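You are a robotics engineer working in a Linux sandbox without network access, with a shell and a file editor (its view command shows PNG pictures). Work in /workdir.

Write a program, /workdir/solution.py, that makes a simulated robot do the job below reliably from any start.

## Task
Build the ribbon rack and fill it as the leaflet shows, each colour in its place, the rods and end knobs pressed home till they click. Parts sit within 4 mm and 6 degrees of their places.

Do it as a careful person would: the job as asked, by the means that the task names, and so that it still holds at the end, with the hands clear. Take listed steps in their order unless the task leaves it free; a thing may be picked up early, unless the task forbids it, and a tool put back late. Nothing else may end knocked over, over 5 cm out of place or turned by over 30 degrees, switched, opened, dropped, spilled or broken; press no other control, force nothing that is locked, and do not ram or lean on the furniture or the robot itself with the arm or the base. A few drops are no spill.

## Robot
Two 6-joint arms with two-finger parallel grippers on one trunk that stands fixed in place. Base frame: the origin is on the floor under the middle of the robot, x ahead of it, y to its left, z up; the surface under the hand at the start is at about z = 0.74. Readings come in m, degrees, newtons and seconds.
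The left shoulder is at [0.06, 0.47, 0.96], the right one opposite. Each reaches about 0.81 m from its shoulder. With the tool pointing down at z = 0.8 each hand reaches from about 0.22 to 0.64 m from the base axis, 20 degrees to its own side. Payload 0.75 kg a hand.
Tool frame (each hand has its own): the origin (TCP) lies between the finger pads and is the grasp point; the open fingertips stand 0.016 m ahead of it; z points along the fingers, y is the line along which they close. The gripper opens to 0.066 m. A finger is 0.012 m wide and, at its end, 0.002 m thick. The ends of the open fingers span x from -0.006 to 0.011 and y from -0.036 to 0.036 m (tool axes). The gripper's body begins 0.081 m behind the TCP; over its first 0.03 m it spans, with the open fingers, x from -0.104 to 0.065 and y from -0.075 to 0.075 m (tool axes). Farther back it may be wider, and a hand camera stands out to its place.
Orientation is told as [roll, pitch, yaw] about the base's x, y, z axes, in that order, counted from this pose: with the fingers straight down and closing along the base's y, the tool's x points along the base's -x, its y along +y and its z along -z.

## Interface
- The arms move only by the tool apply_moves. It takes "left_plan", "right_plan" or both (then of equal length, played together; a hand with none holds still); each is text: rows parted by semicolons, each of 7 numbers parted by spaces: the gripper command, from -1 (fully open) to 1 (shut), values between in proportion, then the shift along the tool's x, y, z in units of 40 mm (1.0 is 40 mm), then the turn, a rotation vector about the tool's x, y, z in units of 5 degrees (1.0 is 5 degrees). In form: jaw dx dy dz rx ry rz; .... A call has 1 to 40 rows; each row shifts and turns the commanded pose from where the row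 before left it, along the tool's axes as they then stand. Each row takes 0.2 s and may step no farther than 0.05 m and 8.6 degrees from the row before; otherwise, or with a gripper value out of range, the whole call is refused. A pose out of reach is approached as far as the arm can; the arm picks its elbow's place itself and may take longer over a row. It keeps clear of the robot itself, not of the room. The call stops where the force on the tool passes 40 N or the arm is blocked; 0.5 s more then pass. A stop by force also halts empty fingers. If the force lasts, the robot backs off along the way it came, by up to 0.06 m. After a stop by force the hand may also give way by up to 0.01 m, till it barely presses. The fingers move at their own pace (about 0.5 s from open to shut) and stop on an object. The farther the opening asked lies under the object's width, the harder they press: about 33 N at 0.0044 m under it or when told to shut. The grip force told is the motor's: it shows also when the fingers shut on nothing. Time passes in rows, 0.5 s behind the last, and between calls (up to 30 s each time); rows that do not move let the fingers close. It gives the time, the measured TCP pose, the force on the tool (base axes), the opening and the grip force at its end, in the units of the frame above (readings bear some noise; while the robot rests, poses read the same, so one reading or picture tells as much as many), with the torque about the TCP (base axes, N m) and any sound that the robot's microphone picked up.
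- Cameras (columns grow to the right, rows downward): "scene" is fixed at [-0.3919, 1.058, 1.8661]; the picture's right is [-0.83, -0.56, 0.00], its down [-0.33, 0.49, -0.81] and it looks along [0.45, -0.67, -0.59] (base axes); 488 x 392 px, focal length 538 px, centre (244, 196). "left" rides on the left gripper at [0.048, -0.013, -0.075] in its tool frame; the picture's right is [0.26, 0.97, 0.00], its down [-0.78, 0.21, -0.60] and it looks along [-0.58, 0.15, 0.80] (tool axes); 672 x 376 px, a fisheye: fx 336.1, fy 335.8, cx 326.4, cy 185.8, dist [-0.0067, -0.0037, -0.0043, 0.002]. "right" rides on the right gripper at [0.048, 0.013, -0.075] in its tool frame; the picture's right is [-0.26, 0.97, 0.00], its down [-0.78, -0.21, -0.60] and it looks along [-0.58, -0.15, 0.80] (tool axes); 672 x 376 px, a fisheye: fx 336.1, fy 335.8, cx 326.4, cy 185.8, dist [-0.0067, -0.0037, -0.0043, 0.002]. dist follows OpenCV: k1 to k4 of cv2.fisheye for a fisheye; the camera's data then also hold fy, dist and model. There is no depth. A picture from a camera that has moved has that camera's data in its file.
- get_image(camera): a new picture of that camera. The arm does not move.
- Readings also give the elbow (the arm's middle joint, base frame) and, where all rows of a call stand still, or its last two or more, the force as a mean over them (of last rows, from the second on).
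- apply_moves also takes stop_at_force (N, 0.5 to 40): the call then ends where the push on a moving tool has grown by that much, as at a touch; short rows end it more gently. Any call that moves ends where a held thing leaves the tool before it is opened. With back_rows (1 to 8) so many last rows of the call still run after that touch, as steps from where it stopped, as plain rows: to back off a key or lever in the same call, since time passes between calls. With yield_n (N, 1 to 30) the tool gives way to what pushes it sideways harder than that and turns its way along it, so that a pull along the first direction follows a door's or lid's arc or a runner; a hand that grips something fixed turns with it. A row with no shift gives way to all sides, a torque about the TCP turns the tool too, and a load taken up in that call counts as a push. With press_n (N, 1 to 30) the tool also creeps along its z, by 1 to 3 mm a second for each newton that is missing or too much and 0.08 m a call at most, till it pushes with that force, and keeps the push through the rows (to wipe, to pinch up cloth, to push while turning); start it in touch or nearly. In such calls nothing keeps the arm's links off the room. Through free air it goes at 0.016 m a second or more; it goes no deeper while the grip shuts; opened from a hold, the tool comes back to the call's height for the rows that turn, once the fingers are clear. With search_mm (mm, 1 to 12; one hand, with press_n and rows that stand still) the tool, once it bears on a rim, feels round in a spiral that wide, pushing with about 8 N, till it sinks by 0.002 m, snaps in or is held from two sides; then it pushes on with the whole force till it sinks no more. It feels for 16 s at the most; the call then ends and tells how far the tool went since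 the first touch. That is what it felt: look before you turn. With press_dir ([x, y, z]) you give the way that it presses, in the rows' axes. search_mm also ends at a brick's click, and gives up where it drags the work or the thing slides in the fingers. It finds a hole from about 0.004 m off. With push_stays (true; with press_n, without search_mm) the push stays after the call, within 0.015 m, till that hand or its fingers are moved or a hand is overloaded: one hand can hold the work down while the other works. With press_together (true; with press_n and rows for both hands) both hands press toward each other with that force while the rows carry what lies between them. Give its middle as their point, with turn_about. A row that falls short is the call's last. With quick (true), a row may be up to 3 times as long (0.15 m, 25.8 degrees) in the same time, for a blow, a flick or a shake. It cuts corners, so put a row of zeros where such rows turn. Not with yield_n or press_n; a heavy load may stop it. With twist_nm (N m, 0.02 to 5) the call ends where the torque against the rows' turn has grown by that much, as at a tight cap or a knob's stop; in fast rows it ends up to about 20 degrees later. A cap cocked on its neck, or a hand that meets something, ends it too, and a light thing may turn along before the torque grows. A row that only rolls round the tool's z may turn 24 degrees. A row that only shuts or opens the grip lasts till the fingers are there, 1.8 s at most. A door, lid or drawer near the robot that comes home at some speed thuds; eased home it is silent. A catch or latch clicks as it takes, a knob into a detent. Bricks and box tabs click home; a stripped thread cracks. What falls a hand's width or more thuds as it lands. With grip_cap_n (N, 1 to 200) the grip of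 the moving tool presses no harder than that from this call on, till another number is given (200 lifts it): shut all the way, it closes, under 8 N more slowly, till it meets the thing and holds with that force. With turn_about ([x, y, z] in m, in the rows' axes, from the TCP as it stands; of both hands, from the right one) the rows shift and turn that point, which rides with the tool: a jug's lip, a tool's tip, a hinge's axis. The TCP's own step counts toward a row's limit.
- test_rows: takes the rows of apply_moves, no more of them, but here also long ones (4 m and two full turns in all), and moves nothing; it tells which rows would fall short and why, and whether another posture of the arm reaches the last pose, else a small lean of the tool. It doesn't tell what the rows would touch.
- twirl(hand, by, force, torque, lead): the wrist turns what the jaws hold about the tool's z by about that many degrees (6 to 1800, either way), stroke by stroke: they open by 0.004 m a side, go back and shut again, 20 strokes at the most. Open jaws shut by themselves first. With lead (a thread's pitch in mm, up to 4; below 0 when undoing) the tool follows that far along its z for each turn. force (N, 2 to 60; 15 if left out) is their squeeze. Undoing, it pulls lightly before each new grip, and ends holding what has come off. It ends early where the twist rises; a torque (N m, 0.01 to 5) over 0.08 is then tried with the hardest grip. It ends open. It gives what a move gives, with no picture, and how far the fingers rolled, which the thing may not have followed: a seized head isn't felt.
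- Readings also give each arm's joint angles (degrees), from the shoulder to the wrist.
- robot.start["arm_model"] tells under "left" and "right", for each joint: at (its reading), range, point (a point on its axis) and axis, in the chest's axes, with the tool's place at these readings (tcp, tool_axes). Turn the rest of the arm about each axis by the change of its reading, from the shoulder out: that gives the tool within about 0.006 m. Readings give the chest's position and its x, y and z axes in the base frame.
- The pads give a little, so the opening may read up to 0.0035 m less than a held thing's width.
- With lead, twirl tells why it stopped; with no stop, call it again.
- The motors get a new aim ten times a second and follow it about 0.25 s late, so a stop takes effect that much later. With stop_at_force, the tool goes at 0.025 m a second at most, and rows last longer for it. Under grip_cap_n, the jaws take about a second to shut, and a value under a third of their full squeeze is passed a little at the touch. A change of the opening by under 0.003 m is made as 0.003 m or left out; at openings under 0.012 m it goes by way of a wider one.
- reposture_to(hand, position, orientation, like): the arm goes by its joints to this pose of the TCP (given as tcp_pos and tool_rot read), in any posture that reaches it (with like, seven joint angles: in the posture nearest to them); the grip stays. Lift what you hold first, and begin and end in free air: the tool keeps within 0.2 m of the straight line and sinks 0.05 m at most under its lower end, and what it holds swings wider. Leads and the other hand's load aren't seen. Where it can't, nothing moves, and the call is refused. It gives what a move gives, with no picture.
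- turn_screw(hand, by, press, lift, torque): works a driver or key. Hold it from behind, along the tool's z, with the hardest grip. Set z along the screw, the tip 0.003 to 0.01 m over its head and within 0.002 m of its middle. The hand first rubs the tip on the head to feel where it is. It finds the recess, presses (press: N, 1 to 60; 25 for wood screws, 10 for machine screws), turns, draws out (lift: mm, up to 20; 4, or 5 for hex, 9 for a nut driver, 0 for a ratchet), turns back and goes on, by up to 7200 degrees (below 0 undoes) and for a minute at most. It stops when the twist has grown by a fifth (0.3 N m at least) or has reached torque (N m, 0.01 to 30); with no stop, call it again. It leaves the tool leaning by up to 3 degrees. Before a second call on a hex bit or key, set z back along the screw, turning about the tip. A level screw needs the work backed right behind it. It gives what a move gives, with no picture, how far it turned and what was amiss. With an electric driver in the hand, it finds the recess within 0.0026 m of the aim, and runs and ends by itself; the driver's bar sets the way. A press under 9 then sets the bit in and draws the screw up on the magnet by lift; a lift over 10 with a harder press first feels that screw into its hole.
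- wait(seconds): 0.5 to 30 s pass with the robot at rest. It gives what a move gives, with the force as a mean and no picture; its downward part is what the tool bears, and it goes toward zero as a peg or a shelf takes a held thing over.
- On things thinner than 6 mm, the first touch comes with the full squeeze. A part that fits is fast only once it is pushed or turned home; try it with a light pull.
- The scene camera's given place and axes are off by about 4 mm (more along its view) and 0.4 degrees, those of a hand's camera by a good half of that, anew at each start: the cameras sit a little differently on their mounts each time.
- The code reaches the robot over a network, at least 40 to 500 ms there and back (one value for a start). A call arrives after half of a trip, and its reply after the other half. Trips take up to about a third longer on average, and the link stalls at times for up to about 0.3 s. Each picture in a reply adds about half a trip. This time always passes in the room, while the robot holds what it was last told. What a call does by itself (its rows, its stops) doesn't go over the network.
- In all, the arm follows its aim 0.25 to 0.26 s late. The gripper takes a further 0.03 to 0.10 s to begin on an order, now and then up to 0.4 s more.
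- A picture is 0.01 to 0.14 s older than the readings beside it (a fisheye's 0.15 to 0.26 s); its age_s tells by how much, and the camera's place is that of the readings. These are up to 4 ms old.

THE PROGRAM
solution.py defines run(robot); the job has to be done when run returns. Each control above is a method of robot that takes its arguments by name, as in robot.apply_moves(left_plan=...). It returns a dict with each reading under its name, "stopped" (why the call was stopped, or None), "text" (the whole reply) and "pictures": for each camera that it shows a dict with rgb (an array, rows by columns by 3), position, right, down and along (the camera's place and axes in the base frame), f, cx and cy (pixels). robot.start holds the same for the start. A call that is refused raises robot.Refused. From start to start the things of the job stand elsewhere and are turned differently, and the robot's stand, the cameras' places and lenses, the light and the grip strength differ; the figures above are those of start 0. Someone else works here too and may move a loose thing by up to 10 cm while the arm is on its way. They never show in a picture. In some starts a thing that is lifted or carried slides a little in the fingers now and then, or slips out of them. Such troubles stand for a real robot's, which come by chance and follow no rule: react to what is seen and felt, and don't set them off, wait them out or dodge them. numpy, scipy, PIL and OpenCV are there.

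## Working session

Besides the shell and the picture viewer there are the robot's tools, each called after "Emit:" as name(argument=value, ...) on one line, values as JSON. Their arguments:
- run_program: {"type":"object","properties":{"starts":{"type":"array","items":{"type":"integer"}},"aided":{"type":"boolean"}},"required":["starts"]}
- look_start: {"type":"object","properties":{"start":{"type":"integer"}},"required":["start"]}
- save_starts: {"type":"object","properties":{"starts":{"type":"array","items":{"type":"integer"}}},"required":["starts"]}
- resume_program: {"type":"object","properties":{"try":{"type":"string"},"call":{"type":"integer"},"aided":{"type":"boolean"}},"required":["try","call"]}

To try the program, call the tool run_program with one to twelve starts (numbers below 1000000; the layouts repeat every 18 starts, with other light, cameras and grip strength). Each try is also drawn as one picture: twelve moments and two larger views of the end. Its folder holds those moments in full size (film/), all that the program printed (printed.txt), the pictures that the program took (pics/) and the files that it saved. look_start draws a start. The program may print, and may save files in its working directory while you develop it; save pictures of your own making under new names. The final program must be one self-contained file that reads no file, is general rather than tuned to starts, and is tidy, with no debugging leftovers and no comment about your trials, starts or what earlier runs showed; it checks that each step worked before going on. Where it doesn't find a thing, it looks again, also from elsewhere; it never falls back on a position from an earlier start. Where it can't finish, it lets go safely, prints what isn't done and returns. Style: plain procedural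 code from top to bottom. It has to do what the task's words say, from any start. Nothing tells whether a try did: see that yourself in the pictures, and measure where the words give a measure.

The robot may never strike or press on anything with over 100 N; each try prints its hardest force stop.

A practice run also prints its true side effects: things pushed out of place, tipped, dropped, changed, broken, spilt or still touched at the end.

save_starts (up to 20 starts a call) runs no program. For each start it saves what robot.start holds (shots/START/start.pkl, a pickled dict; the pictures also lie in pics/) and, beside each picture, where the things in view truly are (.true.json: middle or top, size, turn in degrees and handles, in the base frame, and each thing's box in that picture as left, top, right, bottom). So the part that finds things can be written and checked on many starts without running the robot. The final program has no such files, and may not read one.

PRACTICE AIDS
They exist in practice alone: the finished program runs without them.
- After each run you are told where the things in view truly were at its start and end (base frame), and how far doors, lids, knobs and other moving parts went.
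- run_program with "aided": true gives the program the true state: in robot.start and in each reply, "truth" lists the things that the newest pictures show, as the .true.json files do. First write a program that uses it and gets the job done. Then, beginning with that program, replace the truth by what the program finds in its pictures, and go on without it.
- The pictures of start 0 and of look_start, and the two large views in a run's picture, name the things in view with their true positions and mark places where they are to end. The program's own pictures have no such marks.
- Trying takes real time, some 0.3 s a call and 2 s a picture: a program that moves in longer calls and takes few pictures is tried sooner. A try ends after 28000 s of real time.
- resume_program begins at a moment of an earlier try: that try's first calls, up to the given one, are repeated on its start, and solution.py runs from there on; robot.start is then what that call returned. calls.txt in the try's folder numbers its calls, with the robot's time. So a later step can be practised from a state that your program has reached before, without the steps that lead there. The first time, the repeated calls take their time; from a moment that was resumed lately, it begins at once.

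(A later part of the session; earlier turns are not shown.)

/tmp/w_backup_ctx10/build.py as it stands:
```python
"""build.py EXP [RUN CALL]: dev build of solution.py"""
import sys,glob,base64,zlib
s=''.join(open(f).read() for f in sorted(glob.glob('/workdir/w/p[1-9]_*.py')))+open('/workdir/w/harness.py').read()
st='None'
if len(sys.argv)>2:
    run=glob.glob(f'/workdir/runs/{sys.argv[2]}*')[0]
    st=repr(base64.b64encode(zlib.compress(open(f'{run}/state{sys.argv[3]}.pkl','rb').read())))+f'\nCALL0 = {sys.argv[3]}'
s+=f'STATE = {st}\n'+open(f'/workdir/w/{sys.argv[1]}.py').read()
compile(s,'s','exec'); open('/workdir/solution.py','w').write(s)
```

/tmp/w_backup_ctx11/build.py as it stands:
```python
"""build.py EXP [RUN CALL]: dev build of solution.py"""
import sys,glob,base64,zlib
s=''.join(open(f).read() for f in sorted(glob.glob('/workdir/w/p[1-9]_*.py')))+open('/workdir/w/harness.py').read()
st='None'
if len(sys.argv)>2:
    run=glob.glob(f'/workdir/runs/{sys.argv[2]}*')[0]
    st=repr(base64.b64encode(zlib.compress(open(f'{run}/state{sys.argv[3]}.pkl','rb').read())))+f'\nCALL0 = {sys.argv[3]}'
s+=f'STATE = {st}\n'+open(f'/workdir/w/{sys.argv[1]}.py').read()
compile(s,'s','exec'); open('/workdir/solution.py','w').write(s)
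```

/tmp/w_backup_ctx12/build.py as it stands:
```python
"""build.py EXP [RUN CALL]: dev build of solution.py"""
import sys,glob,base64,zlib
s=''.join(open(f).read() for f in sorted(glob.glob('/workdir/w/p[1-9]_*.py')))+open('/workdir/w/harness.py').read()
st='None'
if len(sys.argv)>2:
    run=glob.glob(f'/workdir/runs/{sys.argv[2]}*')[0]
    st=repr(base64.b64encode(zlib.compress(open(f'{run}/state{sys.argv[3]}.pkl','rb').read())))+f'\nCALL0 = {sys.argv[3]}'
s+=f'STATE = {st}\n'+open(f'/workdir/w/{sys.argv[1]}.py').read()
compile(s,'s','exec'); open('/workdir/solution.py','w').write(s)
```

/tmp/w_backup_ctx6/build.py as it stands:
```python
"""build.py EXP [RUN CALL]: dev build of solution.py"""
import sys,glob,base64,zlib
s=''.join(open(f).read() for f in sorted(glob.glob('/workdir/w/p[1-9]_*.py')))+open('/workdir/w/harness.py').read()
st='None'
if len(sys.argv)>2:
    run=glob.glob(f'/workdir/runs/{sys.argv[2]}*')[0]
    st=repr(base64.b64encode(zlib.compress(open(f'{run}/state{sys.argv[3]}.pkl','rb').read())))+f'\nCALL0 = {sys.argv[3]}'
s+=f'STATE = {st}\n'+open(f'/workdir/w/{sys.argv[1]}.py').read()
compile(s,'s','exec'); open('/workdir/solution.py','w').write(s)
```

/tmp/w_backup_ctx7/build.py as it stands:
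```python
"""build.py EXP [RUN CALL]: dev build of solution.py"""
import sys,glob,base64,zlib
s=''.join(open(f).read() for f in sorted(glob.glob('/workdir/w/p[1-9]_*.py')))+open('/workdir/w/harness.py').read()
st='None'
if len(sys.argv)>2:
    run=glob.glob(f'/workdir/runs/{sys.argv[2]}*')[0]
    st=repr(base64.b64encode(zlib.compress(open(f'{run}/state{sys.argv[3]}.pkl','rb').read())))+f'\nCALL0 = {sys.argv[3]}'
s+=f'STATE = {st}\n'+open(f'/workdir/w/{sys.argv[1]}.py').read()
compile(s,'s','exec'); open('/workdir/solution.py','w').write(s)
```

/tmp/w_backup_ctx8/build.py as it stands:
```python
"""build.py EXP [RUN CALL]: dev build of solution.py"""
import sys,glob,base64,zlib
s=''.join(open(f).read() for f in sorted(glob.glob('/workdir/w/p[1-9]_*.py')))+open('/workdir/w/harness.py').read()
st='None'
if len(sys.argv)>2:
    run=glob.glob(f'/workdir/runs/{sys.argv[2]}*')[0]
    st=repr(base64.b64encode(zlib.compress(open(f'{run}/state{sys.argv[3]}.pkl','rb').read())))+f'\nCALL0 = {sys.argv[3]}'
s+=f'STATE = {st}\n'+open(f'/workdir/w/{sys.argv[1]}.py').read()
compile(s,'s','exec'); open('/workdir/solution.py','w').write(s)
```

```bash
cd /workdir && grep -vE " see " runs/032_start292/log.txt | cut -c1-140 | sed -n 1,75p
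```

```text
  #254 r t483 n10 at [ 299. -358. 1032.] err [-0.7  1.8  1.7  0.1 -0.1  0.1] F [4.5, 1.8, 0.7] gap 65.3 g 0.0
step right spool 2 merit 0.36 G [  -1.    0.    6. -113.  109.   12.] q [ 54.  32.  97.   5.  27. -35.]
  #255 r t488 n9 at [346. -63. 875.] err [ 0.9 -0.8  0.9 -0.1  0.2 -0.1] F [-3.5, -4.2, 0.8] gap 65.3 g 0.0
  #257 r t491 n3 at [356. -46. 838.] err [2.1 1.3 0.8 0.2 0.  0. ] F [-2.7, -3.5, 1.9] gap 65.3 g 0.0
  #259 r t493 n3 at [360. -39. 815.] err [ 1.2 -0.3  0.1  0.3  0.  -0. ] F [-3.1, -2.9, 1.0] gap 65.3 g 0.0
  #260 r t495 n0 at [360. -38. 816.] err  F [-2.9, -4.4, 0.5] gap 54.5 g 33.2
  #261 r t500 n16 at [ 352. -116.  815.] err [ 0.1  0.1 -0.4 -0.1  0.2  0.2] F [3.5, 4.2, -2.8] gap 54.5 g 33.2
== held spool 2 call 261
  #262 r t501 n1 at [ 348. -136.  817.] err [ 0.   1.2  0.   0.1 -0.2  0. ] F [3.5, 4.4, -4.0] gap 54.5 g 33.3
  #264 r t504 n3 at [ 350. -111.  817.] err [-0.8 -0.3 -0.4  0.   0.2  0.2] F [-3.3, -4.4, 0.6] gap 54.5 g 32.6
   lined up spool 2 [0. 0. 0.] [-0.5 -0.2 -0.2 -0.   0.1  0.5] hold [   2.7   -0.     6.4  112.8 -108.9  -12.2]
  #266 r t508 n9 at [353. -86. 816.] err [ 0.2  0.1 -1.1 -0.   0.1  0.4] F [-4.1, -4.4, 1.1] gap 54.5 g 32.9
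   entered spool 2 8 8.3 [ -0.9 -47.4  -1.1   0.2   0.1   0.1]
  #268 r t511 n6 at [358. -38. 817.] err [-0.3  0.3 -0.4  0.2 -0.  -0.1] F [-3.6, -4.2, 1.3] gap 54.5 g 33.5
   seated spool 2 [-0.4  0.3 -0.4  0.2  0.  -0.1]
  #269 r t513 n0 at [358. -38. 817.] err  F [-0.1, -0.2, -0.5] gap 65.5 g 0.1
  #270 r t515 n4 at [348. -57. 862.] err [-0.3 -0.8 -0.8 -0.   0.1  0. ] F [3.8, 4.7, -3.3] gap 65.5 g 0.1
   placed spool 2 98/0.89 [-0.3  0.4 -1.7  0.5  0.   0.3] base [415.6 -56.1 768.2   0.1   0.   -5.8]
== again call 271
step right spool 2 merit 0.36 G [  -0.    2.    1. -122.  122.  -11.] q [ 59.  42.  76. -10.  58. -20.]
  #272 r t521 n7 at [347. -36. 873.] err [-1.5 -1.2 -0.8  0.1  0.   0.2] F [0.9, 0.9, 1.2] gap 65.5 g 0.1
  #274 r t524 n3 at [355. -36. 833.] err [-0.8 -0.9 -0.8 -0.1  0.1  0.1] F [-4.1, -5.6, 0.4] gap 65.5 g 0.0
  #276 r t526 n3 at [360. -36. 811.] err [-0.2 -0.2  0.7  0.1  0.1  0.1] F [-2.8, -5.2, 1.3] gap 65.5 g 0.1
  #277 r t528 n0 at [362. -35. 810.] err  F [-0.4, -0.4, 4.8] gap 53.7 g 33.0
  #278 r t530 n4 at [358. -41. 823.] err [ -3.7  -5.9 -27.   -2.7   1.7  -0. ] F [3.6, 3.6, -15.0] gap 53.7 g 33.4
  #279 r t532 n2 at [359. -38. 813.] err [-3.  -2.6  2.  -1.   0.6  0.6] F [-6.3, -6.6, 9.2] gap 53.7 g 33.0
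  #280 r t534 n0 at [361. -36. 811.] err  F [-0.7, -1.0, 1.1] gap 64.7 g 0.0
  #281 r t536 n4 at [353. -36. 860.] err [ 0.8 -0.2  0.3 -0.1 -0.  -0. ] F [-0.8, -0.6, -3.8] gap 64.7 g 0.0
TROUBLE the spool 2 is caught
  #282 l t541 n15 at [ 300.  361. 1029.] err [ 0.5  0.6 -1.4 -0.1  0.   0.2] F [3.1, -2.8, 1.4] gap 0.0 g 25.9
  #283 r t544 n10 at [ 300. -359. 1029.] err [ 0.   0.9 -0.7  0.3  0.1  0. ] F [3.8, 1.2, 1.0] gap 64.7 g 0.1
  #284 r t547 n5 at [ 310. -179. 1012.] err [-1.6 -1.1  0.3 -0.1 -0.  -0.1] F [-4.0, -4.2, -1.9] gap 64.7 g 0.0
  #286 r t550 n4 at [ 290. -101.  969.] err [ 0.6  0.4 -1.8  0.   0.2  0. ] F [-2.2, -4.5, -0.7] gap 64.7 g 0.0
  #288 r t553 n5 at [ 293. -135.  948.] err [ 0.1  0.4  0.3 -0.3  0.1 -0.1] F [3.4, 5.1, -0.3] gap 64.7 g 0.0
  #290 r t557 n5 at [307. -66. 906.] err [ 0.7 -0.4  0.7 -0.  -0.1  0.2] F [-3.1, -5.5, -1.1] gap 64.7 g 0.0
done? False None
step right spool 2 merit 0.21 G [  -2.   -6.    9. -101.   94.   32.] q [  48.   29.  112.  101.   20. -136.]
  #292 r t566 n15 at [345. -94. 864.] err [ 1.9 -2.1  0.2 -0.1  0.  -0.5] F [1.0, -0.4, 2.2] gap 64.7 g 0.1
  #294 r t569 n3 at [350. -64. 835.] err [-0.4 -0.1  0.4 -0.1 -0.   0.2] F [-3.6, -3.4, 2.4] gap 64.7 g 0.1
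  #296 r t572 n3 at [355. -46. 819.] err [-0.1  1.4  0.5  0.1 -0.1  0.4] F [-2.9, -4.9, 1.9] gap 64.7 g 0.1
  #297 r t574 n0 at [355. -45. 819.] err  F [-1.9, -2.8, 2.5] gap 54.5 g 33.2
  #298 r t578 n16 at [ 347. -125.  817.] err [-0.8  0.1 -1.5  0.2  0.4  0.2] F [4.1, 2.9, -3.3] gap 54.5 g 32.6
== held spool 2 call 298
  #299 r t580 n1 at [ 344. -145.  819.] err [-1.3  0.7 -2.  -0.2  0.4  0. ] F [3.6, 2.5, -4.4] gap 54.5 g 33.0
  #301 r t582 n3 at [ 346. -119.  821.] err [-1.4 -0.2 -0.3  0.1  0.  -0.1] F [-3.5, -3.6, 1.9] gap 54.5 g 32.9
   lined up spool 2 [0. 0. 0.] [-1.8  0.3 -0.5  0.3 -0.1 -0.1] hold [  4.6  -0.   10.5 101.4 -94.1 -32. ]
  #303 r t586 n9 at [350. -92. 821.] err [ 0.8  1.3 -0.3  0.1 -0.   0.1] F [-2.0, -2.4, 1.8] gap 54.5 g 32.9
   entered spool 2 8 9.7 [  0.7 -46.    0.7  -0.1  -0.1   0.2]
  #305 r t590 n6 at [355. -46. 821.] err [1.4 0.3 0.2 0.2 0.  0. ] F [-3.3, -5.0, 1.4] gap 54.5 g 32.8
   seated spool 2 [1.4 0.5 0.2 0.2 0.1 0. ]
  #306 r t592 n0 at [355. -45. 821.] err  F [-1.6, -0.2, 0.7] gap 65.5 g 0.0
  #307 r t594 n4 at [347. -79. 855.] err [ 1.   1.7 -1.1  0.2  0.2 -0. ] F [3.6, 4.2, -2.8] gap 65.5 g 0.1
   placed spool 2 103/0.84 [ 0.4  0.5 -1.9 -0.  -0.  -0. ] base [411.1 -57.8 768.2   0.1   0.   -4.6]
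== done spool 2 call 308
step right spool 9 merit 0.66 G [   0.    0.    6. -115.  115.   22.] q [ 13.  50.  68.  25.  57. -82.]
  #309 r t600 n13 at [ 587. -298.  841.] err [ 2.2 -0.2  0.2 -0.   0.1 -0.3] F [2.0, -0.5, 2.1] gap 65.5 g 0.0
  #311 r t603 n3 at [ 585. -281.  802.] err [-0.6  1.2 -0.6  0.1  0.   0. ] F [2.0, 0.0, 2.0] gap 65.5 g 0.0
  #313 r t606 n3 at [ 587. -272.  780.] err [ 1.1  1.2  0.2  0.3 -0.2 -0.2] F [-3.5, -1.1, 2.2] gap 65.5 g 0.0
  #314 r t608 n0 at [ 587. -271.  780.] err  F [-4.1, -1.0, 1.4] gap 54.3 g 32.4
  #315 r t610 n4 at [ 587. -271.  820.] err [-0.1  0.1 -0.6 -0.   0.1 -0.1] F [0.0, -0.5, -2.9] gap 54.3 g 33.0
== held spool 9 call 315
  #316 r t614 n12 at [ 346. -140.  816.] err [-0.1  0.4 -0.3  0.2 -0.   0.1] F [0.1, 0.2, 3.4] gap 54.3 g 32.8
  #318 r t616 n3 at [ 350. -114.  817.] err [ 1.1 -0.3  0.1  0.1 -0.1  0. ] F [-3.5, -3.1, 0.2] gap 54.3 g 33.1
   lined up spool 9 [0. 0. 0.] [ 0.5  0.2 -0.   0.2 -0.2 -0. ] hold [   3.8   -0.1    6.   112.7 -108.6  -12.6]
  #320 r t620 n9 at [352. -90. 817.] err [ 1.  -0.6 -0.5  0.1 -0.2 -0.1] F [-3.7, -4.2, 1.2] gap 54.3 g 33.2
   entered spool 9 8 7.5 [  0.6 -30.2  -0.1   0.1  -0.2  -0.1]
  #322 r t623 n4 at [354. -60. 817.] err [ 0.8 -0.5 -0.5 -0.3  0.  -0. ] F [-4.8, -4.2, 0.3] gap 54.3 g 33.1
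   seated spool 9 [ 0.9 -0.5 -0.5 -0.3  0.  -0. ]
  #323 r t625 n0 at [354. -60. 817.] err  F [-0.4, 0.5, -0.4] gap 65.3 g 0.1
  #324 r t627 n4 at [344. -78. 863.] err [-0.1 -0.1  0.3  0.   0.1  0. ] F [4.6, 4.7, -2.2] gap 65.3 g 0.0
   placed spool 9 95/0.84 [ 0.1 -1.6 -1.9  0.4  0.   0.1] base [410.9 -58.5 768.2   0.1   0.   -4.7]
== done spool 9 call 325
  #326 r t631 n10 at [ 300. -361. 1031.] err [-0.5 -1.1  0.8 -0.  -0.2 -0.3] F [5.1, 0.9, 1.4] gap 65.3 g 0.0
== end call 326
```

```bash
cd /workdir/w && python3 build.py full && cp *.py /tmp/w_backup_ctx12/
```

```text
(no output)
```

Emit:
run_program(starts=[298,299,300,301,302,304,305,308,309,310,311,314])

```text
start 298: the program ran to its end; ended at 1254 s after 672 calls; force stops 0; side effects: none; picture: runs/033_start298/film.png
truly, at the start (base frame, m): rack base middle [0.477, -0.037, 0.754], turned -66.0 degrees; rack upright middle [0.51, 0.387, 0.828], turned 0.0 degrees; ribbon spool middle [0.485, -0.336, 0.774], turned -3.0 degrees; ribbon spool middle [0.58, -0.396, 0.774], turned -3.0 degrees; ribbon spool middle [0.387, -0.331, 0.774], turned -3.0 degrees; ribbon spool middle [0.585, -0.284, 0.774], turned -3.0 degrees; ribbon spool middle [0.479, -0.448, 0.774], turned -3.0 degrees; ribbon spool middle [0.384, -0.387, 0.774], turned -3.0 degrees; ribbon spool middle [0.582, -0.34, 0.774], turned -3.0 degrees; ribbon spool middle [0.381, -0.443, 0.774], turned -3.0 degrees; ribbon spool middle [0.487, -0.28, 0.774], turned -3.0 degrees; ribbon spool middle [0.577, -0.452, 0.774], turned -3.0 degrees; ribbon spool middle [0.389, -0.275, 0.774], turned -3.0 degrees; ribbon spool middle [0.482, -0.392, 0.774], turned -3.0 degrees; guide bar middle [0.381, 0.333, 0.766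], turned -95.0 degrees; long rod middle [0.63, 0.273, 0.762], turned 0.0 degrees
truly, at the end (base frame, m): rack base middle [0.449, -0.046, 0.754], turned -96.0 degrees; rack upright middle [0.472, 0.026, 0.828], turned -6.0 degrees; ribbon spool middle [0.398, 0.008, 0.807], turned -7.0 degrees; ribbon spool middle [0.395, -0.01, 0.807], turned -7.0 degrees; ribbon spool middle [0.393, -0.028, 0.807], turned 173.0 degrees; ribbon spool middle [0.392, -0.046, 0.807], turned -6.0 degrees; ribbon spool middle [0.39, -0.064, 0.806], turned -6.0 degrees; ribbon spool middle [0.469, -0.001, 0.842], turned 173.0 degrees; ribbon spool middle [0.462, -0.055, 0.842], turned 173.0 degrees; ribbon spool middle [0.464, -0.037, 0.842], turned -7.0 degrees; ribbon spool middle [0.467, -0.019, 0.842], turned 173.0 degrees; ribbon spool middle [0.536, -0.047, 0.877], turned -6.0 degrees; ribbon spool middle [0.538, -0.028, 0.877], turned -7.0 degrees; ribbon spool middle [0.54, -0.01, 0.877], turned -7.0 degrees; guide bar middle [0.343, -0.044, 0.776], turned 84.0 degrees; end knob middle [0.387, -0.086, 0.808], turned -8.0 degrees
knob 2: the knob 2 is not where it was
knob 2: the knob 2 is not where it was
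The rack is built and filled.
calls 672 real 1606

start 299: the program ran to its end; ended at 1152 s after 593 calls; force stops 0; side effects: none; picture: runs/033_start299/film.png
truly, at the start (base frame, m): rack base middle [0.464, -0.067, 0.754], turned -98.0 degrees; rack upright middle [0.456, 0.379, 0.828], turned 1.0 degrees; ribbon spool middle [0.474, -0.307, 0.774], turned 0.0 degrees; ribbon spool middle [0.572, -0.363, 0.774], turned 0.0 degrees; ribbon spool middle [0.376, -0.308, 0.774], turned 0.0 degrees; ribbon spool middle [0.571, -0.251, 0.774], turned 0.0 degrees; ribbon spool middle [0.474, -0.419, 0.774], turned 0.0 degrees; ribbon spool middle [0.376, -0.364, 0.774], turned 0.0 degrees; ribbon spool middle [0.572, -0.307, 0.774], turned 0.0 degrees; ribbon spool middle [0.376, -0.42, 0.774], turned 0.0 degrees; ribbon spool middle [0.473, -0.251, 0.774], turned 0.0 degrees; ribbon spool middle [0.572, -0.419, 0.774], turned 0.0 degrees; ribbon spool middle [0.375, -0.252, 0.774], turned 0.0 degrees; ribbon spool middle [0.474, -0.363, 0.774], turned 0.0 degrees; guide bar middle [0.329, 0.199, 0.763], turned -39.0 degrees; long rod middle [0.577, 0.267, 0.762], turned 1.0 degrees
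truly, at the end (base frame, m): rack base middle [0.392, -0.044, 0.754], turned -95.0 degrees; rack upright middle [0.414, 0.028, 0.828], turned -5.0 degrees; ribbon spool middle [0.34, 0.009, 0.807], turned -6.0 degrees; ribbon spool middle [0.337, -0.009, 0.807], turned -5.0 degrees; ribbon spool middle [0.336, -0.027, 0.807], turned 175.0 degrees; ribbon spool middle [0.334, -0.045, 0.807], turned -5.0 degrees; ribbon spool middle [0.333, -0.063, 0.806], turned -5.0 degrees; ribbon spool middle [0.411, 0.001, 0.842], turned 175.0 degrees; ribbon spool middle [0.406, -0.053, 0.842], turned 175.0 degrees; ribbon spool middle [0.408, -0.035, 0.842], turned -6.0 degrees; ribbon spool middle [0.41, -0.017, 0.842], turned 174.0 degrees; ribbon spool middle [0.479, -0.043, 0.877], turned -5.0 degrees; ribbon spool middle [0.481, -0.025, 0.877], turned -6.0 degrees; ribbon spool middle [0.483, -0.007, 0.877], turned -5.0 degrees; guide bar middle [0.286, -0.044, 0.776], turned 85.0 degrees; end knob middle [0.331, -0.085, 0.808], turned -7.0 degrees
The rack is built and filled.
calls 593 real 1532

start 300: the program ran to its end; ended at 1426 s after 659 calls; force stops 0; side effects: none; picture: runs/033_start300/film.png
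truly, at the start (base frame, m): rack base middle [0.463, -0.024, 0.754], turned 98.0 degrees; rack upright middle [0.417, 0.391, 0.828], turned 1.0 degrees; ribbon spool middle [0.424, -0.29, 0.774], turned -1.0 degrees; ribbon spool middle [0.521, -0.347, 0.774], turned -1.0 degrees; ribbon spool middle [0.326, -0.288, 0.774], turned -1.0 degrees; ribbon spool middle [0.523, -0.235, 0.774], turned -1.0 degrees; ribbon spool middle [0.422, -0.402, 0.774], turned -1.0 degrees; ribbon spool middle [0.325, -0.344, 0.774], turned -1.0 degrees; ribbon spool middle [0.522, -0.291, 0.774], turned -1.0 degrees; ribbon spool middle [0.324, -0.4, 0.774], turned -1.0 degrees; ribbon spool middle [0.425, -0.234, 0.774], turned -1.0 degrees; ribbon spool middle [0.52, -0.403, 0.774], turned -1.0 degrees; ribbon spool middle [0.327, -0.232, 0.774], turned -1.0 degrees; ribbon spool middle [0.423, -0.346, 0.774], turned -1.0 degrees; guide bar middle [0.308, 0.268, 0.768], turned -89.0 degrees; long rod middle [0.54, 0.279, 0.762], turned 1.0 degrees
truly, at the end (base frame, m): rack base middle [0.395, -0.043, 0.754], turned -91.0 degrees; rack upright middle [0.412, 0.03, 0.828], turned -1.0 degrees; ribbon spool middle [0.34, 0.005, 0.808], turned 178.0 degrees; ribbon spool middle [0.338, -0.013, 0.807], turned -1.0 degrees; ribbon spool middle [0.338, -0.031, 0.807], turned 179.0 degrees; ribbon spool middle [0.337, -0.049, 0.807], turned -1.0 degrees; ribbon spool middle [0.337, -0.067, 0.806], turned -1.0 degrees; ribbon spool middle [0.411, 0.002, 0.842], turned 178.0 degrees; ribbon spool middle [0.41, -0.053, 0.841], turned 178.0 degrees; ribbon spool middle [0.411, -0.034, 0.842], turned -2.0 degrees; ribbon spool middle [0.41, -0.016, 0.842], turned 179.0 degrees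; ribbon spool middle [0.482, -0.036, 0.877], turned -1.0 degrees; ribbon spool middle [0.482, -0.018, 0.877], turned 179.0 degrees; ribbon spool middle [0.482, 0.0, 0.877], turned 179.0 degrees; guide bar middle [0.29, -0.051, 0.776], turned 89.0 degrees; end knob middle [0.337, -0.089, 0.808], turned -180.0 degrees
The rack is built and filled.
calls 659 real 1871

start 301: the program ran to its end; ended at 1122 s after 650 calls; force stops 0; side effects: none; picture: runs/033_start301/film.png
truly, at the start (base frame, m): rack base middle [0.49, 0.012, 0.754], turned -66.0 degrees; rack upright middle [0.52, 0.423, 0.828], turned -3.0 degrees; ribbon spool middle [0.488, -0.273, 0.774], turned -2.0 degrees; ribbon spool middle [0.585, -0.332, 0.774], turned -2.0 degrees; ribbon spool middle [0.39, -0.27, 0.774], turned -2.0 degrees; ribbon spool middle [0.588, -0.22, 0.774], turned -2.0 degrees; ribbon spool middle [0.485, -0.385, 0.774], turned -2.0 degrees; ribbon spool middle [0.389, -0.326, 0.774], turned -2.0 degrees; ribbon spool middle [0.586, -0.276, 0.774], turned -2.0 degrees; ribbon spool middle [0.387, -0.382, 0.774], turned -2.0 degrees; ribbon spool middle [0.49, -0.217, 0.774], turned -2.0 degrees; ribbon spool middle [0.583, -0.388, 0.774], turned -2.0 degrees; ribbon spool middle [0.392, -0.214, 0.774], turned -2.0 degrees; ribbon spool middle [0.487, -0.329, 0.774], turned -2.0 degrees; guide bar middle [0.403, 0.308, 0.768], turned -93.0 degrees; long rod middle [0.634, 0.303, 0.762], turned -3.0 degrees
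truly, at the end (base frame, m): rack base middle [0.423, -0.027, 0.754], turned -97.0 degrees; rack upright middle [0.446, 0.044, 0.828], turned -7.0 degrees; ribbon spool middle [0.371, 0.026, 0.808], turned -8.0 degrees; ribbon spool middle [0.369, 0.008, 0.807], turned 173.0 degrees; ribbon spool middle [0.367, -0.01, 0.807], turned -7.0 degrees; ribbon spool middle [0.365, -0.03, 0.807], turned -6.0 degrees; ribbon spool middle [0.36, -0.061, 0.805], turned 168.0 degrees; ribbon spool middle [0.442, 0.018, 0.843], turned 174.0 degrees; ribbon spool middle [0.585, -0.274, 0.774], turned -1.0 degrees; ribbon spool middle [0.441, -0.001, 0.842], turned -7.0 degrees; ribbon spool middle [0.438, -0.019, 0.842], turned -7.0 degrees; ribbon spool middle [0.585, -0.386, 0.774], turned 0.0 degrees; ribbon spool middle [0.39, -0.215, 0.774], turned 0.0 degrees; ribbon spool middle [0.487, -0.328, 0.774], turned -1.0 degrees; guide bar middle [0.402, 0.308, 0.768], turned -93.0 degrees; end knob middle [0.471, 0.35, 0.759], turned -3.0 degrees
spool 3: the spool 3 is not seen in its place
spool 3: the rack is not where it was
spool 3: the spool 3 is not seen in its place
spool 5: the rack is not where it was
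spool 4: the spool 4 is not where it was
spool 4: the spool 4 is not in sight
spool 4: the spool 4 is not in sight
spool 4: the spool 4 is not in sight
spool 4: the spool 4 is not in sight
spool 4: the spool 4 is not in sight
Given up: the spool 4 would not go in.
Not done: spool 4, spool 10, spool 7, spool 1, spool 12, knob 1, knob 2, knob 3, bar
calls 650 real 1318

start 302: the program ran to its end; ended at 1219 s after 651 calls; force stops 0; side effects: none; picture: runs/033_start302/film.png
truly, at the start (base frame, m): rack base middle [0.49, 0.028, 0.754], turned -84.0 degrees; rack upright middle [0.453, 0.46, 0.828], turned 4.0 degrees; ribbon spool middle [0.429, -0.23, 0.774], turned -2.0 degrees; ribbon spool middle [0.525, -0.289, 0.774], turned -2.0 degrees; ribbon spool middle [0.331, -0.226, 0.774], turned -2.0 degrees; ribbon spool middle [0.529, -0.177, 0.774], turned -2.0 degrees; ribbon spool middle [0.425, -0.342, 0.774], turned -2.0 degrees; ribbon spool middle [0.329, -0.282, 0.774], turned -2.0 degrees; ribbon spool middle [0.527, -0.233, 0.774], turned -2.0 degrees; ribbon spool middle [0.327, -0.338, 0.774], turned -2.0 degrees; ribbon spool middle [0.431, -0.174, 0.774], turned -2.0 degrees; ribbon spool middle [0.523, -0.345, 0.774], turned -2.0 degrees; ribbon spool middle [0.333, -0.17, 0.774], turned -2.0 degrees; ribbon spool middle [0.427, -0.286, 0.774], turned -2.0 degrees; guide bar middle [0.341, 0.269, 0.764], turned 58.0 degrees; long rod middle [0.58, 0.354, 0.762], turned 4.0 degrees
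truly, at the end (base frame, m): rack base middle [0.411, 0.006, 0.754], turned -86.0 degrees; rack upright middle [0.421, 0.081, 0.828], turned 4.0 degrees; ribbon spool middle [0.35, 0.049, 0.808], turned -176.0 degrees; ribbon spool middle [0.352, 0.031, 0.807], turned 4.0 degrees; ribbon spool middle [0.353, 0.013, 0.807], turned -176.0 degrees; ribbon spool middle [0.355, -0.005, 0.807], turned 4.0 degrees; ribbon spool middle [0.356, -0.023, 0.806], turned 4.0 degrees; ribbon spool middle [0.423, 0.053, 0.842], turned -176.0 degrees; ribbon spool middle [0.426, -0.001, 0.842], turned 4.0 degrees; ribbon spool middle [0.425, 0.017, 0.842], turned 4.0 degrees; ribbon spool middle [0.424, 0.035, 0.842], turned 4.0 degrees; ribbon spool middle [0.497, 0.022, 0.877], turned 4.0 degrees; ribbon spool middle [0.496, 0.04, 0.877], turned 4.0 degrees; ribbon spool middle [0.495, 0.058, 0.877], turned 4.0 degrees; guide bar middle [0.307, -0.011, 0.776], turned -86.0 degrees; end knob middle [0.358, -0.045, 0.808], turned 2.0 degrees
bar: the bar is not where it was
The rack is built and filled.
calls 651 real 1718

start 304: the program ran to its end; ended at 920 s after 531 calls; force stops 0; side effects: none; picture: runs/033_start304/film.png
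truly, at the start (base frame, m): rack base middle [0.402, -0.153, 0.754], turned 96.0 degrees; rack upright middle [0.405, 0.249, 0.828], turned 3.0 degrees; ribbon spool middle [0.4, -0.428, 0.774], turned 4.0 degrees; ribbon spool middle [0.502, -0.477, 0.774], turned 4.0 degrees; ribbon spool middle [0.302, -0.436, 0.774], turned 4.0 degrees; ribbon spool middle [0.493, -0.365, 0.774], turned 4.0 degrees; ribbon spool middle [0.408, -0.54, 0.774], turned 4.0 degrees; ribbon spool middle [0.306, -0.492, 0.774], turned 4.0 degrees; ribbon spool middle [0.497, -0.421, 0.774], turned 4.0 degrees; ribbon spool middle [0.31, -0.547, 0.774], turned 4.0 degrees; ribbon spool middle [0.395, -0.373, 0.774], turned 4.0 degrees; ribbon spool middle [0.506, -0.533, 0.774], turned 4.0 degrees; ribbon spool middle [0.298, -0.38, 0.774], turned 4.0 degrees; ribbon spool middle [0.404, -0.484, 0.774], turned 4.0 degrees; guide bar middle [0.3, 0.123, 0.768], turned -87.0 degrees; long rod middle [0.531, 0.141, 0.762], turned 3.0 degrees
truly, at the end (base frame, m): rack base middle [0.364, -0.125, 0.754], turned -100.0 degrees; rack upright middle [0.392, -0.055, 0.828], turned -10.0 degrees; ribbon spool middle [0.317, -0.068, 0.808], turned 169.0 degrees; ribbon spool middle [0.313, -0.085, 0.807], turned 169.0 degrees; ribbon spool middle [0.31, -0.103, 0.807], turned 170.0 degrees; ribbon spool middle [0.307, -0.121, 0.807], turned 169.0 degrees; ribbon spool middle [0.304, -0.139, 0.806], turned -10.0 degrees; ribbon spool middle [0.387, -0.082, 0.843], turned -10.0 degrees; ribbon spool middle [0.378, -0.135, 0.842], turned 169.0 degrees; ribbon spool middle [0.381, -0.117, 0.842], turned -11.0 degrees; ribbon spool middle [0.384, -0.099, 0.842], turned 170.0 degrees;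 guide bar middle [0.3, 0.127, 0.768], turned -87.0 degrees; long rod middle [0.311, -0.099, 0.809], turned 167.0 degrees; end knob middle [0.363, 0.218, 0.759], turned 3.0 degrees; medium rod middle [0.383, -0.103, 0.844], turned -31.0 degrees; end knob middle [0.368, 0.121, 0.759], turned 3.0 degrees
knob 1: the knob 1 is not where it was
knob 1: the knob 1 is not where it was
knob 1: the knob 1 is not where it was
knob 1: the knob 1 is not where it was
knob 1: the knob 1 is not where it was
knob 1: the knob 1 is not where it was
Given up: the knob 1 would not go in.
Not done: knob 1, knob 2, knob 3, bar
calls 531 real 1153

start 305: the program ran to its end; ended at 1046 s after 611 calls; force stops 0; side effects: none; picture: runs/033_start305/film.png
truly, at the start (base frame, m): rack base middle [0.392, -0.192, 0.754], turned -176.0 degrees; rack upright middle [0.402, 0.241, 0.828], turned -3.0 degrees; ribbon spool middle [0.402, -0.476, 0.774], turned -4.0 degrees; ribbon spool middle [0.496, -0.539, 0.774], turned -4.0 degrees; ribbon spool middle [0.305, -0.469, 0.774], turned -4.0 degrees; ribbon spool middle [0.504, -0.427, 0.774], turned -4.0 degrees; ribbon spool middle [0.394, -0.588, 0.774], turned -4.0 degrees; ribbon spool middle [0.301, -0.525, 0.774], turned -4.0 degrees; ribbon spool middle [0.5, -0.483, 0.774], turned -4.0 degrees; ribbon spool middle [0.297, -0.581, 0.774], turned -4.0 degrees; ribbon spool middle [0.406, -0.42, 0.774], turned -4.0 degrees; ribbon spool middle [0.492, -0.595, 0.774], turned -4.0 degrees; ribbon spool middle [0.308, -0.413, 0.774], turned -4.0 degrees; ribbon spool middle [0.398, -0.532, 0.774], turned -4.0 degrees; guide bar middle [0.283, 0.128, 0.768], turned -93.0 degrees; long rod middle [0.515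, 0.121, 0.762], turned -3.0 degrees
truly, at the end (base frame, m): rack base middle [0.376, -0.116, 0.754], turned -98.0 degrees; rack upright middle [0.401, -0.045, 0.828], turned -8.0 degrees; ribbon spool middle [0.327, -0.061, 0.807], turned 171.0 degrees; ribbon spool middle [0.324, -0.079, 0.807], turned -8.0 degrees; ribbon spool middle [0.322, -0.097, 0.807], turned -8.0 degrees; ribbon spool middle [0.319, -0.115, 0.807], turned 172.0 degrees; ribbon spool middle [0.316, -0.133, 0.806], turned -8.0 degrees; ribbon spool middle [0.397, -0.073, 0.842], turned -8.0 degrees; ribbon spool middle [0.389, -0.127, 0.841], turned 172.0 degrees; ribbon spool middle [0.393, -0.109, 0.842], turned -9.0 degrees; ribbon spool middle [0.395, -0.091, 0.842], turned 172.0 degrees; ribbon spool middle [0.464, -0.119, 0.877], turned 172.0 degrees; ribbon spool middle [0.467, -0.101, 0.877], turned 172.0 degrees; ribbon spool middle [0.469, -0.083, 0.877], turned -8.0 degrees; guide bar middle [0.271, -0.111, 0.776], turned -98.0 degrees; end knob middle [0.313, -0.154, 0.808], turned 173.0 degrees
The rack is built and filled.
calls 611 real 1487

start 308: the program ran to its end; ended at 1098 s after 653 calls; force stops 0; side effects: none; picture: runs/033_start308/film.png
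truly, at the start (base frame, m): rack base middle [0.438, -0.009, 0.754], turned 100.0 degrees; rack upright middle [0.466, 0.37, 0.828], turned 0.0 degrees; ribbon spool middle [0.442, -0.31, 0.774], turned 8.0 degrees; ribbon spool middle [0.546, -0.352, 0.774], turned 8.0 degrees; ribbon spool middle [0.345, -0.323, 0.774], turned 8.0 degrees; ribbon spool middle [0.531, -0.241, 0.774], turned 8.0 degrees; ribbon spool middle [0.457, -0.421, 0.774], turned 8.0 degrees; ribbon spool middle [0.352, -0.378, 0.774], turned 8.0 degrees; ribbon spool middle [0.539, -0.297, 0.774], turned 8.0 degrees; ribbon spool middle [0.359, -0.434, 0.774], turned 8.0 degrees; ribbon spool middle [0.434, -0.254, 0.774], turned 8.0 degrees; ribbon spool middle [0.554, -0.408, 0.774], turned 8.0 degrees; ribbon spool middle [0.337, -0.267, 0.774], turned 8.0 degrees; ribbon spool middle [0.449, -0.365, 0.774], turned 8.0 degrees; guide bar middle [0.314, 0.312, 0.753], turned 86.0 degrees; long rod middle [0.586, 0.256, 0.762], turned 0.0 degrees
truly, at the end (base frame, m): rack base middle [0.391, -0.036, 0.754], turned -92.0 degrees; rack upright middle [0.408, 0.038, 0.828], turned -2.0 degrees; ribbon spool middle [0.336, 0.014, 0.807], turned -2.0 degrees; ribbon spool middle [0.335, -0.004, 0.807], turned -2.0 degrees; ribbon spool middle [0.334, -0.022, 0.807], turned 178.0 degrees; ribbon spool middle [0.334, -0.041, 0.807], turned 178.0 degrees; ribbon spool middle [0.334, -0.059, 0.806], turned -1.0 degrees; ribbon spool middle [0.407, 0.011, 0.842], turned 178.0 degrees; ribbon spool middle [0.406, -0.044, 0.842], turned 178.0 degrees; ribbon spool middle [0.407, -0.025, 0.842], turned 178.0 degrees; ribbon spool middle [0.407, -0.007, 0.842], turned 178.0 degrees; ribbon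 spool middle [0.478, -0.029, 0.877], turned -2.0 degrees; ribbon spool middle [0.478, -0.011, 0.877], turned 178.0 degrees; ribbon spool middle [0.479, 0.007, 0.877], turned -2.0 degrees; guide bar middle [0.286, -0.042, 0.776], turned -92.0 degrees; end knob middle [0.333, -0.08, 0.808], turned -3.0 degrees
base: the base is not where it was
The rack is built and filled.
calls 653 real 1549

start 309: the program ran to its end; ended at 1048 s after 593 calls; force stops 0; side effects: none; picture: runs/033_start309/film.png
truly, at the start (base frame, m): rack base middle [0.427, -0.083, 0.754], turned -24.0 degrees; rack upright middle [0.451, 0.335, 0.828], turned -1.0 degrees; ribbon spool middle [0.438, -0.375, 0.774], turned 4.0 degrees; ribbon spool middle [0.54, -0.424, 0.774], turned 4.0 degrees; ribbon spool middle [0.34, -0.382, 0.774], turned 4.0 degrees; ribbon spool middle [0.532, -0.312, 0.774], turned 4.0 degrees; ribbon spool middle [0.446, -0.487, 0.774], turned 4.0 degrees; ribbon spool middle [0.344, -0.438, 0.774], turned 4.0 degrees; ribbon spool middle [0.536, -0.368, 0.774], turned 4.0 degrees; ribbon spool middle [0.348, -0.494, 0.774], turned 4.0 degrees; ribbon spool middle [0.434, -0.319, 0.774], turned 4.0 degrees; ribbon spool middle [0.544, -0.479, 0.774], turned 4.0 degrees; ribbon spool middle [0.336, -0.326, 0.774], turned 4.0 degrees; ribbon spool middle [0.442, -0.431, 0.774], turned 4.0 degrees; guide bar middle [0.331, 0.253, 0.766], turned -55.0 degrees; long rod middle [0.568, 0.219, 0.762], turned -1.0 degrees
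truly, at the end (base frame, m): rack base middle [0.389, -0.041, 0.754], turned -101.0 degrees; rack upright middle [0.418, 0.028, 0.828], turned -11.0 degrees; ribbon spool middle [0.342, 0.017, 0.807], turned -11.0 degrees; ribbon spool middle [0.338, -0.002, 0.807], turned -11.0 degrees; ribbon spool middle [0.334, -0.02, 0.807], turned -11.0 degrees; ribbon spool middle [0.331, -0.038, 0.807], turned -10.0 degrees; ribbon spool middle [0.328, -0.055, 0.806], turned -12.0 degrees; ribbon spool middle [0.413, 0.002, 0.842], turned 168.0 degrees; ribbon spool middle [0.402, -0.051, 0.842], turned 169.0 degrees; ribbon spool middle [0.405, -0.033, 0.842], turned 169.0 degrees; ribbon spool middle [0.409, -0.016, 0.842], turned -12.0 degrees; ribbon spool middle [0.475, -0.049, 0.877], turned 169.0 degrees; ribbon spool middle [0.479, -0.031, 0.877], turned 176.0 degrees; ribbon spool middle [0.482, -0.013, 0.877], turned -11.0 degrees; guide bar middle [0.284, -0.031, 0.776], turned 79.0 degrees; long rod middle [0.336, -0.015, 0.809], turned -20.0 degrees
The rack is built and filled.
calls 593 real 1385

start 310: the program ran to its end; ended at 918 s after 578 calls; force stops 0; side effects: none; picture: runs/033_start310/film.png
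truly, at the start (base frame, m): rack base middle [0.475, -0.083, 0.754], turned -91.0 degrees; rack upright middle [0.516, 0.37, 0.828], turned 0.0 degrees; ribbon spool middle [0.487, -0.323, 0.774], turned -8.0 degrees; ribbon spool middle [0.577, -0.392, 0.774], turned -8.0 degrees; ribbon spool middle [0.39, -0.311, 0.774], turned -8.0 degrees; ribbon spool middle [0.592, -0.281, 0.774], turned -8.0 degrees; ribbon spool middle [0.473, -0.434, 0.774], turned -8.0 degrees; ribbon spool middle [0.383, -0.366, 0.774], turned -8.0 degrees; ribbon spool middle [0.584, -0.336, 0.774], turned -8.0 degrees; ribbon spool middle [0.375, -0.422, 0.774], turned -8.0 degrees; ribbon spool middle [0.495, -0.268, 0.774], turned -8.0 degrees; ribbon spool middle [0.57, -0.447, 0.774], turned -8.0 degrees; ribbon spool middle [0.397, -0.255, 0.774], turned -8.0 degrees; ribbon spool middle [0.48, -0.379, 0.774], turned -8.0 degrees; guide bar middle [0.355, 0.213, 0.763], turned -75.0 degrees; long rod middle [0.635, 0.256, 0.762], turned 0.0 degrees
truly, at the end (base frame, m): rack base middle [0.423, -0.063, 0.754], turned -96.0 degrees; rack upright middle [0.447, 0.009, 0.828], turned -6.0 degrees; ribbon spool middle [0.372, -0.009, 0.808], turned -8.0 degrees; ribbon spool middle [0.371, -0.027, 0.807], turned -7.0 degrees; ribbon spool middle [0.368, -0.045, 0.807], turned -6.0 degrees; ribbon spool middle [0.366, -0.063, 0.807], turned -6.0 degrees; ribbon spool middle [0.364, -0.081, 0.806], turned 174.0 degrees; ribbon spool middle [0.443, -0.018, 0.842], turned 174.0 degrees; ribbon spool middle [0.437, -0.074, 0.842], turned 174.0 degrees; ribbon spool middle [0.44, -0.054, 0.842], turned -7.0 degrees; ribbon spool middle [0.441, -0.036, 0.842], turned 173.0 degrees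; ribbon spool middle [0.511, -0.063, 0.877], turned -6.0 degrees; ribbon spool middle [0.513, -0.045, 0.877], turned 174.0 degrees; ribbon spool middle [0.515, -0.027, 0.878], turned -6.0 degrees; guide bar middle [0.318, -0.061, 0.776], turned -96.0 degrees; end knob middle [0.362, -0.103, 0.808], turned 165.0 degrees
The rack is built and filled.
calls 578 real 1305

start 311: the program ran to its end; ended at 1720 s after 787 calls; force stops 0; side effects: none; picture: runs/033_start311/film.png
truly, at the start (base frame, m): rack base middle [0.389, -0.001, 0.754], turned -169.0 degrees; rack upright middle [0.416, 0.42, 0.828], turned 0.0 degrees; ribbon spool middle [0.417, -0.286, 0.774], turned 3.0 degrees; ribbon spool middle [0.518, -0.337, 0.774], turned 3.0 degrees; ribbon spool middle [0.32, -0.29, 0.774], turned 3.0 degrees; ribbon spool middle [0.513, -0.225, 0.774], turned 3.0 degrees; ribbon spool middle [0.423, -0.398, 0.774], turned 3.0 degrees; ribbon spool middle [0.322, -0.346, 0.774], turned 3.0 degrees; ribbon spool middle [0.515, -0.281, 0.774], turned 3.0 degrees; ribbon spool middle [0.325, -0.402, 0.774], turned 3.0 degrees; ribbon spool middle [0.415, -0.23, 0.774], turned 3.0 degrees; ribbon spool middle [0.52, -0.393, 0.774], turned 3.0 degrees; ribbon spool middle [0.317, -0.234, 0.774], turned 3.0 degrees; ribbon spool middle [0.42, -0.342, 0.774], turned 3.0 degrees; guide bar middle [0.261, 0.222, 0.763], turned 72.0 degrees; long rod middle [0.535, 0.306, 0.762], turned 0.0 degrees
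truly, at the end (base frame, m): rack base middle [0.382, -0.029, 0.754], turned -96.0 degrees; rack upright middle [0.405, 0.043, 0.828], turned -6.0 degrees; ribbon spool middle [0.331, 0.024, 0.807], turned 173.0 degrees; ribbon spool middle [0.329, 0.007, 0.807], turned -7.0 degrees; ribbon spool middle [0.326, -0.012, 0.807], turned 174.0 degrees; ribbon spool middle [0.324, -0.03, 0.807], turned -6.0 degrees; ribbon spool middle [0.322, -0.049, 0.806], turned -6.0 degrees; ribbon spool middle [0.402, 0.016, 0.842], turned 174.0 degrees; ribbon spool middle [0.396, -0.038, 0.842], turned -6.0 degrees; ribbon spool middle [0.398, -0.02, 0.842], turned -6.0 degrees; ribbon spool middle [0.4, -0.002, 0.842], turned -6.0 degrees; ribbon spool middle [0.47, -0.03, 0.877], turned -6.0 degrees; ribbon spool middle [0.471, -0.011, 0.877], turned 174.0 degrees; ribbon spool middle [0.473, 0.007, 0.877], turned -6.0 degrees; guide bar middle [0.272, -0.025, 0.788], turned 83.0 degrees; end knob middle [0.32, -0.069, 0.808], turned 171.0 degrees
bar: the bar is not where it was
bar: the bar is not seen in its place
bar: the bar is not seen in its place
bar: the bar has slipped from the fingers
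bar: there is no way to hold the bar for its place
bar: the bar is not between the fingers
Given up: the bar would not go in.
Not done: bar
calls 787 real 2267

start 314: the program ran to its end; ended at 976 s after 604 calls; force stops 0; side effects: none; picture: runs/033_start314/film.png
truly, at the start (base frame, m): rack base middle [0.461, -0.036, 0.754], turned -73.0 degrees; rack upright middle [0.457, 0.393, 0.828], turned -12.0 degrees; ribbon spool middle [0.449, -0.324, 0.774], turned 5.0 degrees; ribbon spool middle [0.552, -0.37, 0.774], turned 5.0 degrees; ribbon spool middle [0.352, -0.333, 0.774], turned 5.0 degrees; ribbon spool middle [0.542, -0.259, 0.774], turned 5.0 degrees; ribbon spool middle [0.46, -0.435, 0.774], turned 5.0 degrees; ribbon spool middle [0.357, -0.389, 0.774], turned 5.0 degrees; ribbon spool middle [0.547, -0.314, 0.774], turned 5.0 degrees; ribbon spool middle [0.362, -0.444, 0.774], turned 5.0 degrees; ribbon spool middle [0.444, -0.268, 0.774], turned 5.0 degrees; ribbon spool middle [0.557, -0.426, 0.774], turned 5.0 degrees; ribbon spool middle [0.347, -0.277, 0.774], turned 5.0 degrees; ribbon spool middle [0.455, -0.379, 0.774], turned 5.0 degrees; guide bar middle [0.303, 0.325, 0.763], turned 54.0 degrees; long rod middle [0.55, 0.257, 0.762], turned -12.0 degrees
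truly, at the end (base frame, m): rack base middle [0.405, -0.046, 0.754], turned -101.0 degrees; rack upright middle [0.433, 0.024, 0.828], turned -11.0 degrees; ribbon spool middle [0.358, 0.011, 0.807], turned -12.0 degrees; ribbon spool middle [0.355, -0.007, 0.807], turned -11.0 degrees; ribbon spool middle [0.351, -0.024, 0.807], turned 169.0 degrees; ribbon spool middle [0.348, -0.042, 0.807], turned -11.0 degrees; ribbon spool middle [0.345, -0.06, 0.806], turned -11.0 degrees; ribbon spool middle [0.429, -0.003, 0.842], turned 169.0 degrees; ribbon spool middle [0.417, -0.058, 0.842], turned 169.0 degrees; ribbon spool middle [0.422, -0.039, 0.842], turned -11.0 degrees; ribbon spool middle [0.425, -0.021, 0.842], turned 169.0 degrees; ribbon spool middle [0.492, -0.053, 0.877], turned 169.0 degrees; ribbon spool middle [0.496, -0.035, 0.877], turned 169.0 degrees; ribbon spool middle [0.498, -0.017, 0.877], turned -11.0 degrees; guide bar middle [0.3, -0.036, 0.776], turned 79.0 degrees; end knob middle [0.34, -0.081, 0.808], turned -12.0 degrees
bar: the bar is not where it was
The rack is built and filled.
calls 604 real 1324
```

```bash
cd /workdir && f=runs/033_start301/log.txt; a=$(grep -n "step right spool 8" $f | head -1 | cut -d: -f1); tail -n +$a $f | grep -E "==|step|TROUBLE|STOP|GIVEN|placed|seated|entered|wiggled" | cut -c1-170 | head -48
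```

```text
step right spool 8 merit 0.96 G [   0.    2.    1. -121.  121.   13.] q [  5.  32. 102.  17.  45. -96.]
== held spool 8 call 306
   entered spool 8 8 23.4 [-0.1  3.7  0.  -4.1 -0.   0.4]
   seated spool 8 [-0.5  1.6 -1.7  0.   0.2 -0.3]
   placed spool 8 37/0.76 [-0.   0.3 -1.8  0.4 -0.   0. ] base [421.7 -38.5 768.1   0.   -0.1  -6.6]
== done spool 8 call 318
step right spool 3 merit 0.85 G [ -0.  -0.   6. 115. 115. -22.] q [ 32.  29. 111. -22.  55. 139.]
== held spool 3 call 325
   entered spool 3 8 24.7 [ -0.8 -48.7  -1.4   0.3   0.2  -0.3]
   seated spool 3 [ 0.4  1.  -0.   0.1 -0.3 -0.3]
   placed spool 3 91/0.02 [ 0.   0.  -1.8  0.   0.   0. ] base [421.7 -38.2 768.1   0.   -0.1  -6.7]
TROUBLE spool 3 the spool 3 is not seen in its place
step right spool 3 merit 0.14 G [  0.  -2.   2. 117. 121. -34.] q [   1.   18.  135.   55.   26. -139.]
== held spool 3 call 381
TROUBLE spool 3 the rack is not where it was
step right spool 3 merit 1 G [   0.    3.   -0. -109.  103.    3.] q [59. 14. 89. -5. 71. 35.]
== held spool 3 call 400
   entered spool 3 8 17.1 [  0.  -56.3  -0.3   0.3   0.3  -0.1]
   seated spool 3 [-0.3 -1.  -1.5  0.  -0.1  0.3]
   placed spool 3 105/0.50 [ 0.  -0.  -1.8  0.   0.   0. ] base [421.9 -38.8 768.1   0.   -0.1  -6.8]
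TROUBLE spool 3 the spool 3 is not seen in its place
== done spool 3 call 423
step right spool 5 merit 0.86 G [   0.    0.    6. -115.  115.   22.] q [ 21.  37.  94.  30.  44. -87.]
== held spool 5 call 430
TROUBLE spool 5 the rack is not where it was
step right spool 5 merit 1 G [  -2.    0.    6. -110.  103.    1.] q [ 26. -25. 121.  -1.  74.   6.]
== held spool 5 call 440
   entered spool 5 8 23.3 [  0.1 -32.1  -2.8  -0.3   0.3  -1. ]
   seated spool 5 [ 0.3 -0.2 -1.   0.   0.2 -0.2]
   placed spool 5 95/0.94 [-0.3 -0.6 -1.8  0.5 -0.   0.3] base [418.7 -55.3 768.1   0.   -0.1  -6.9]
== done spool 5 call 451
step right spool 4 merit 0.66 G [   2.   -6.    9. -100.  107.   52.] q [ -12.   32.  119.   50.   61. -134.]
TROUBLE spool 4 the spool 4 is not where it was
TROUBLE spool 4 the spool 4 is not in sight
TROUBLE spool 4 the spool 4 is not in sight
TROUBLE spool 4 the spool 4 is not in sight
TROUBLE spool 4 the spool 4 is not in sight
TROUBLE spool 4 the spool 4 is not in sight
GIVEN UP the spool 4 would not go in
== end call 650
```

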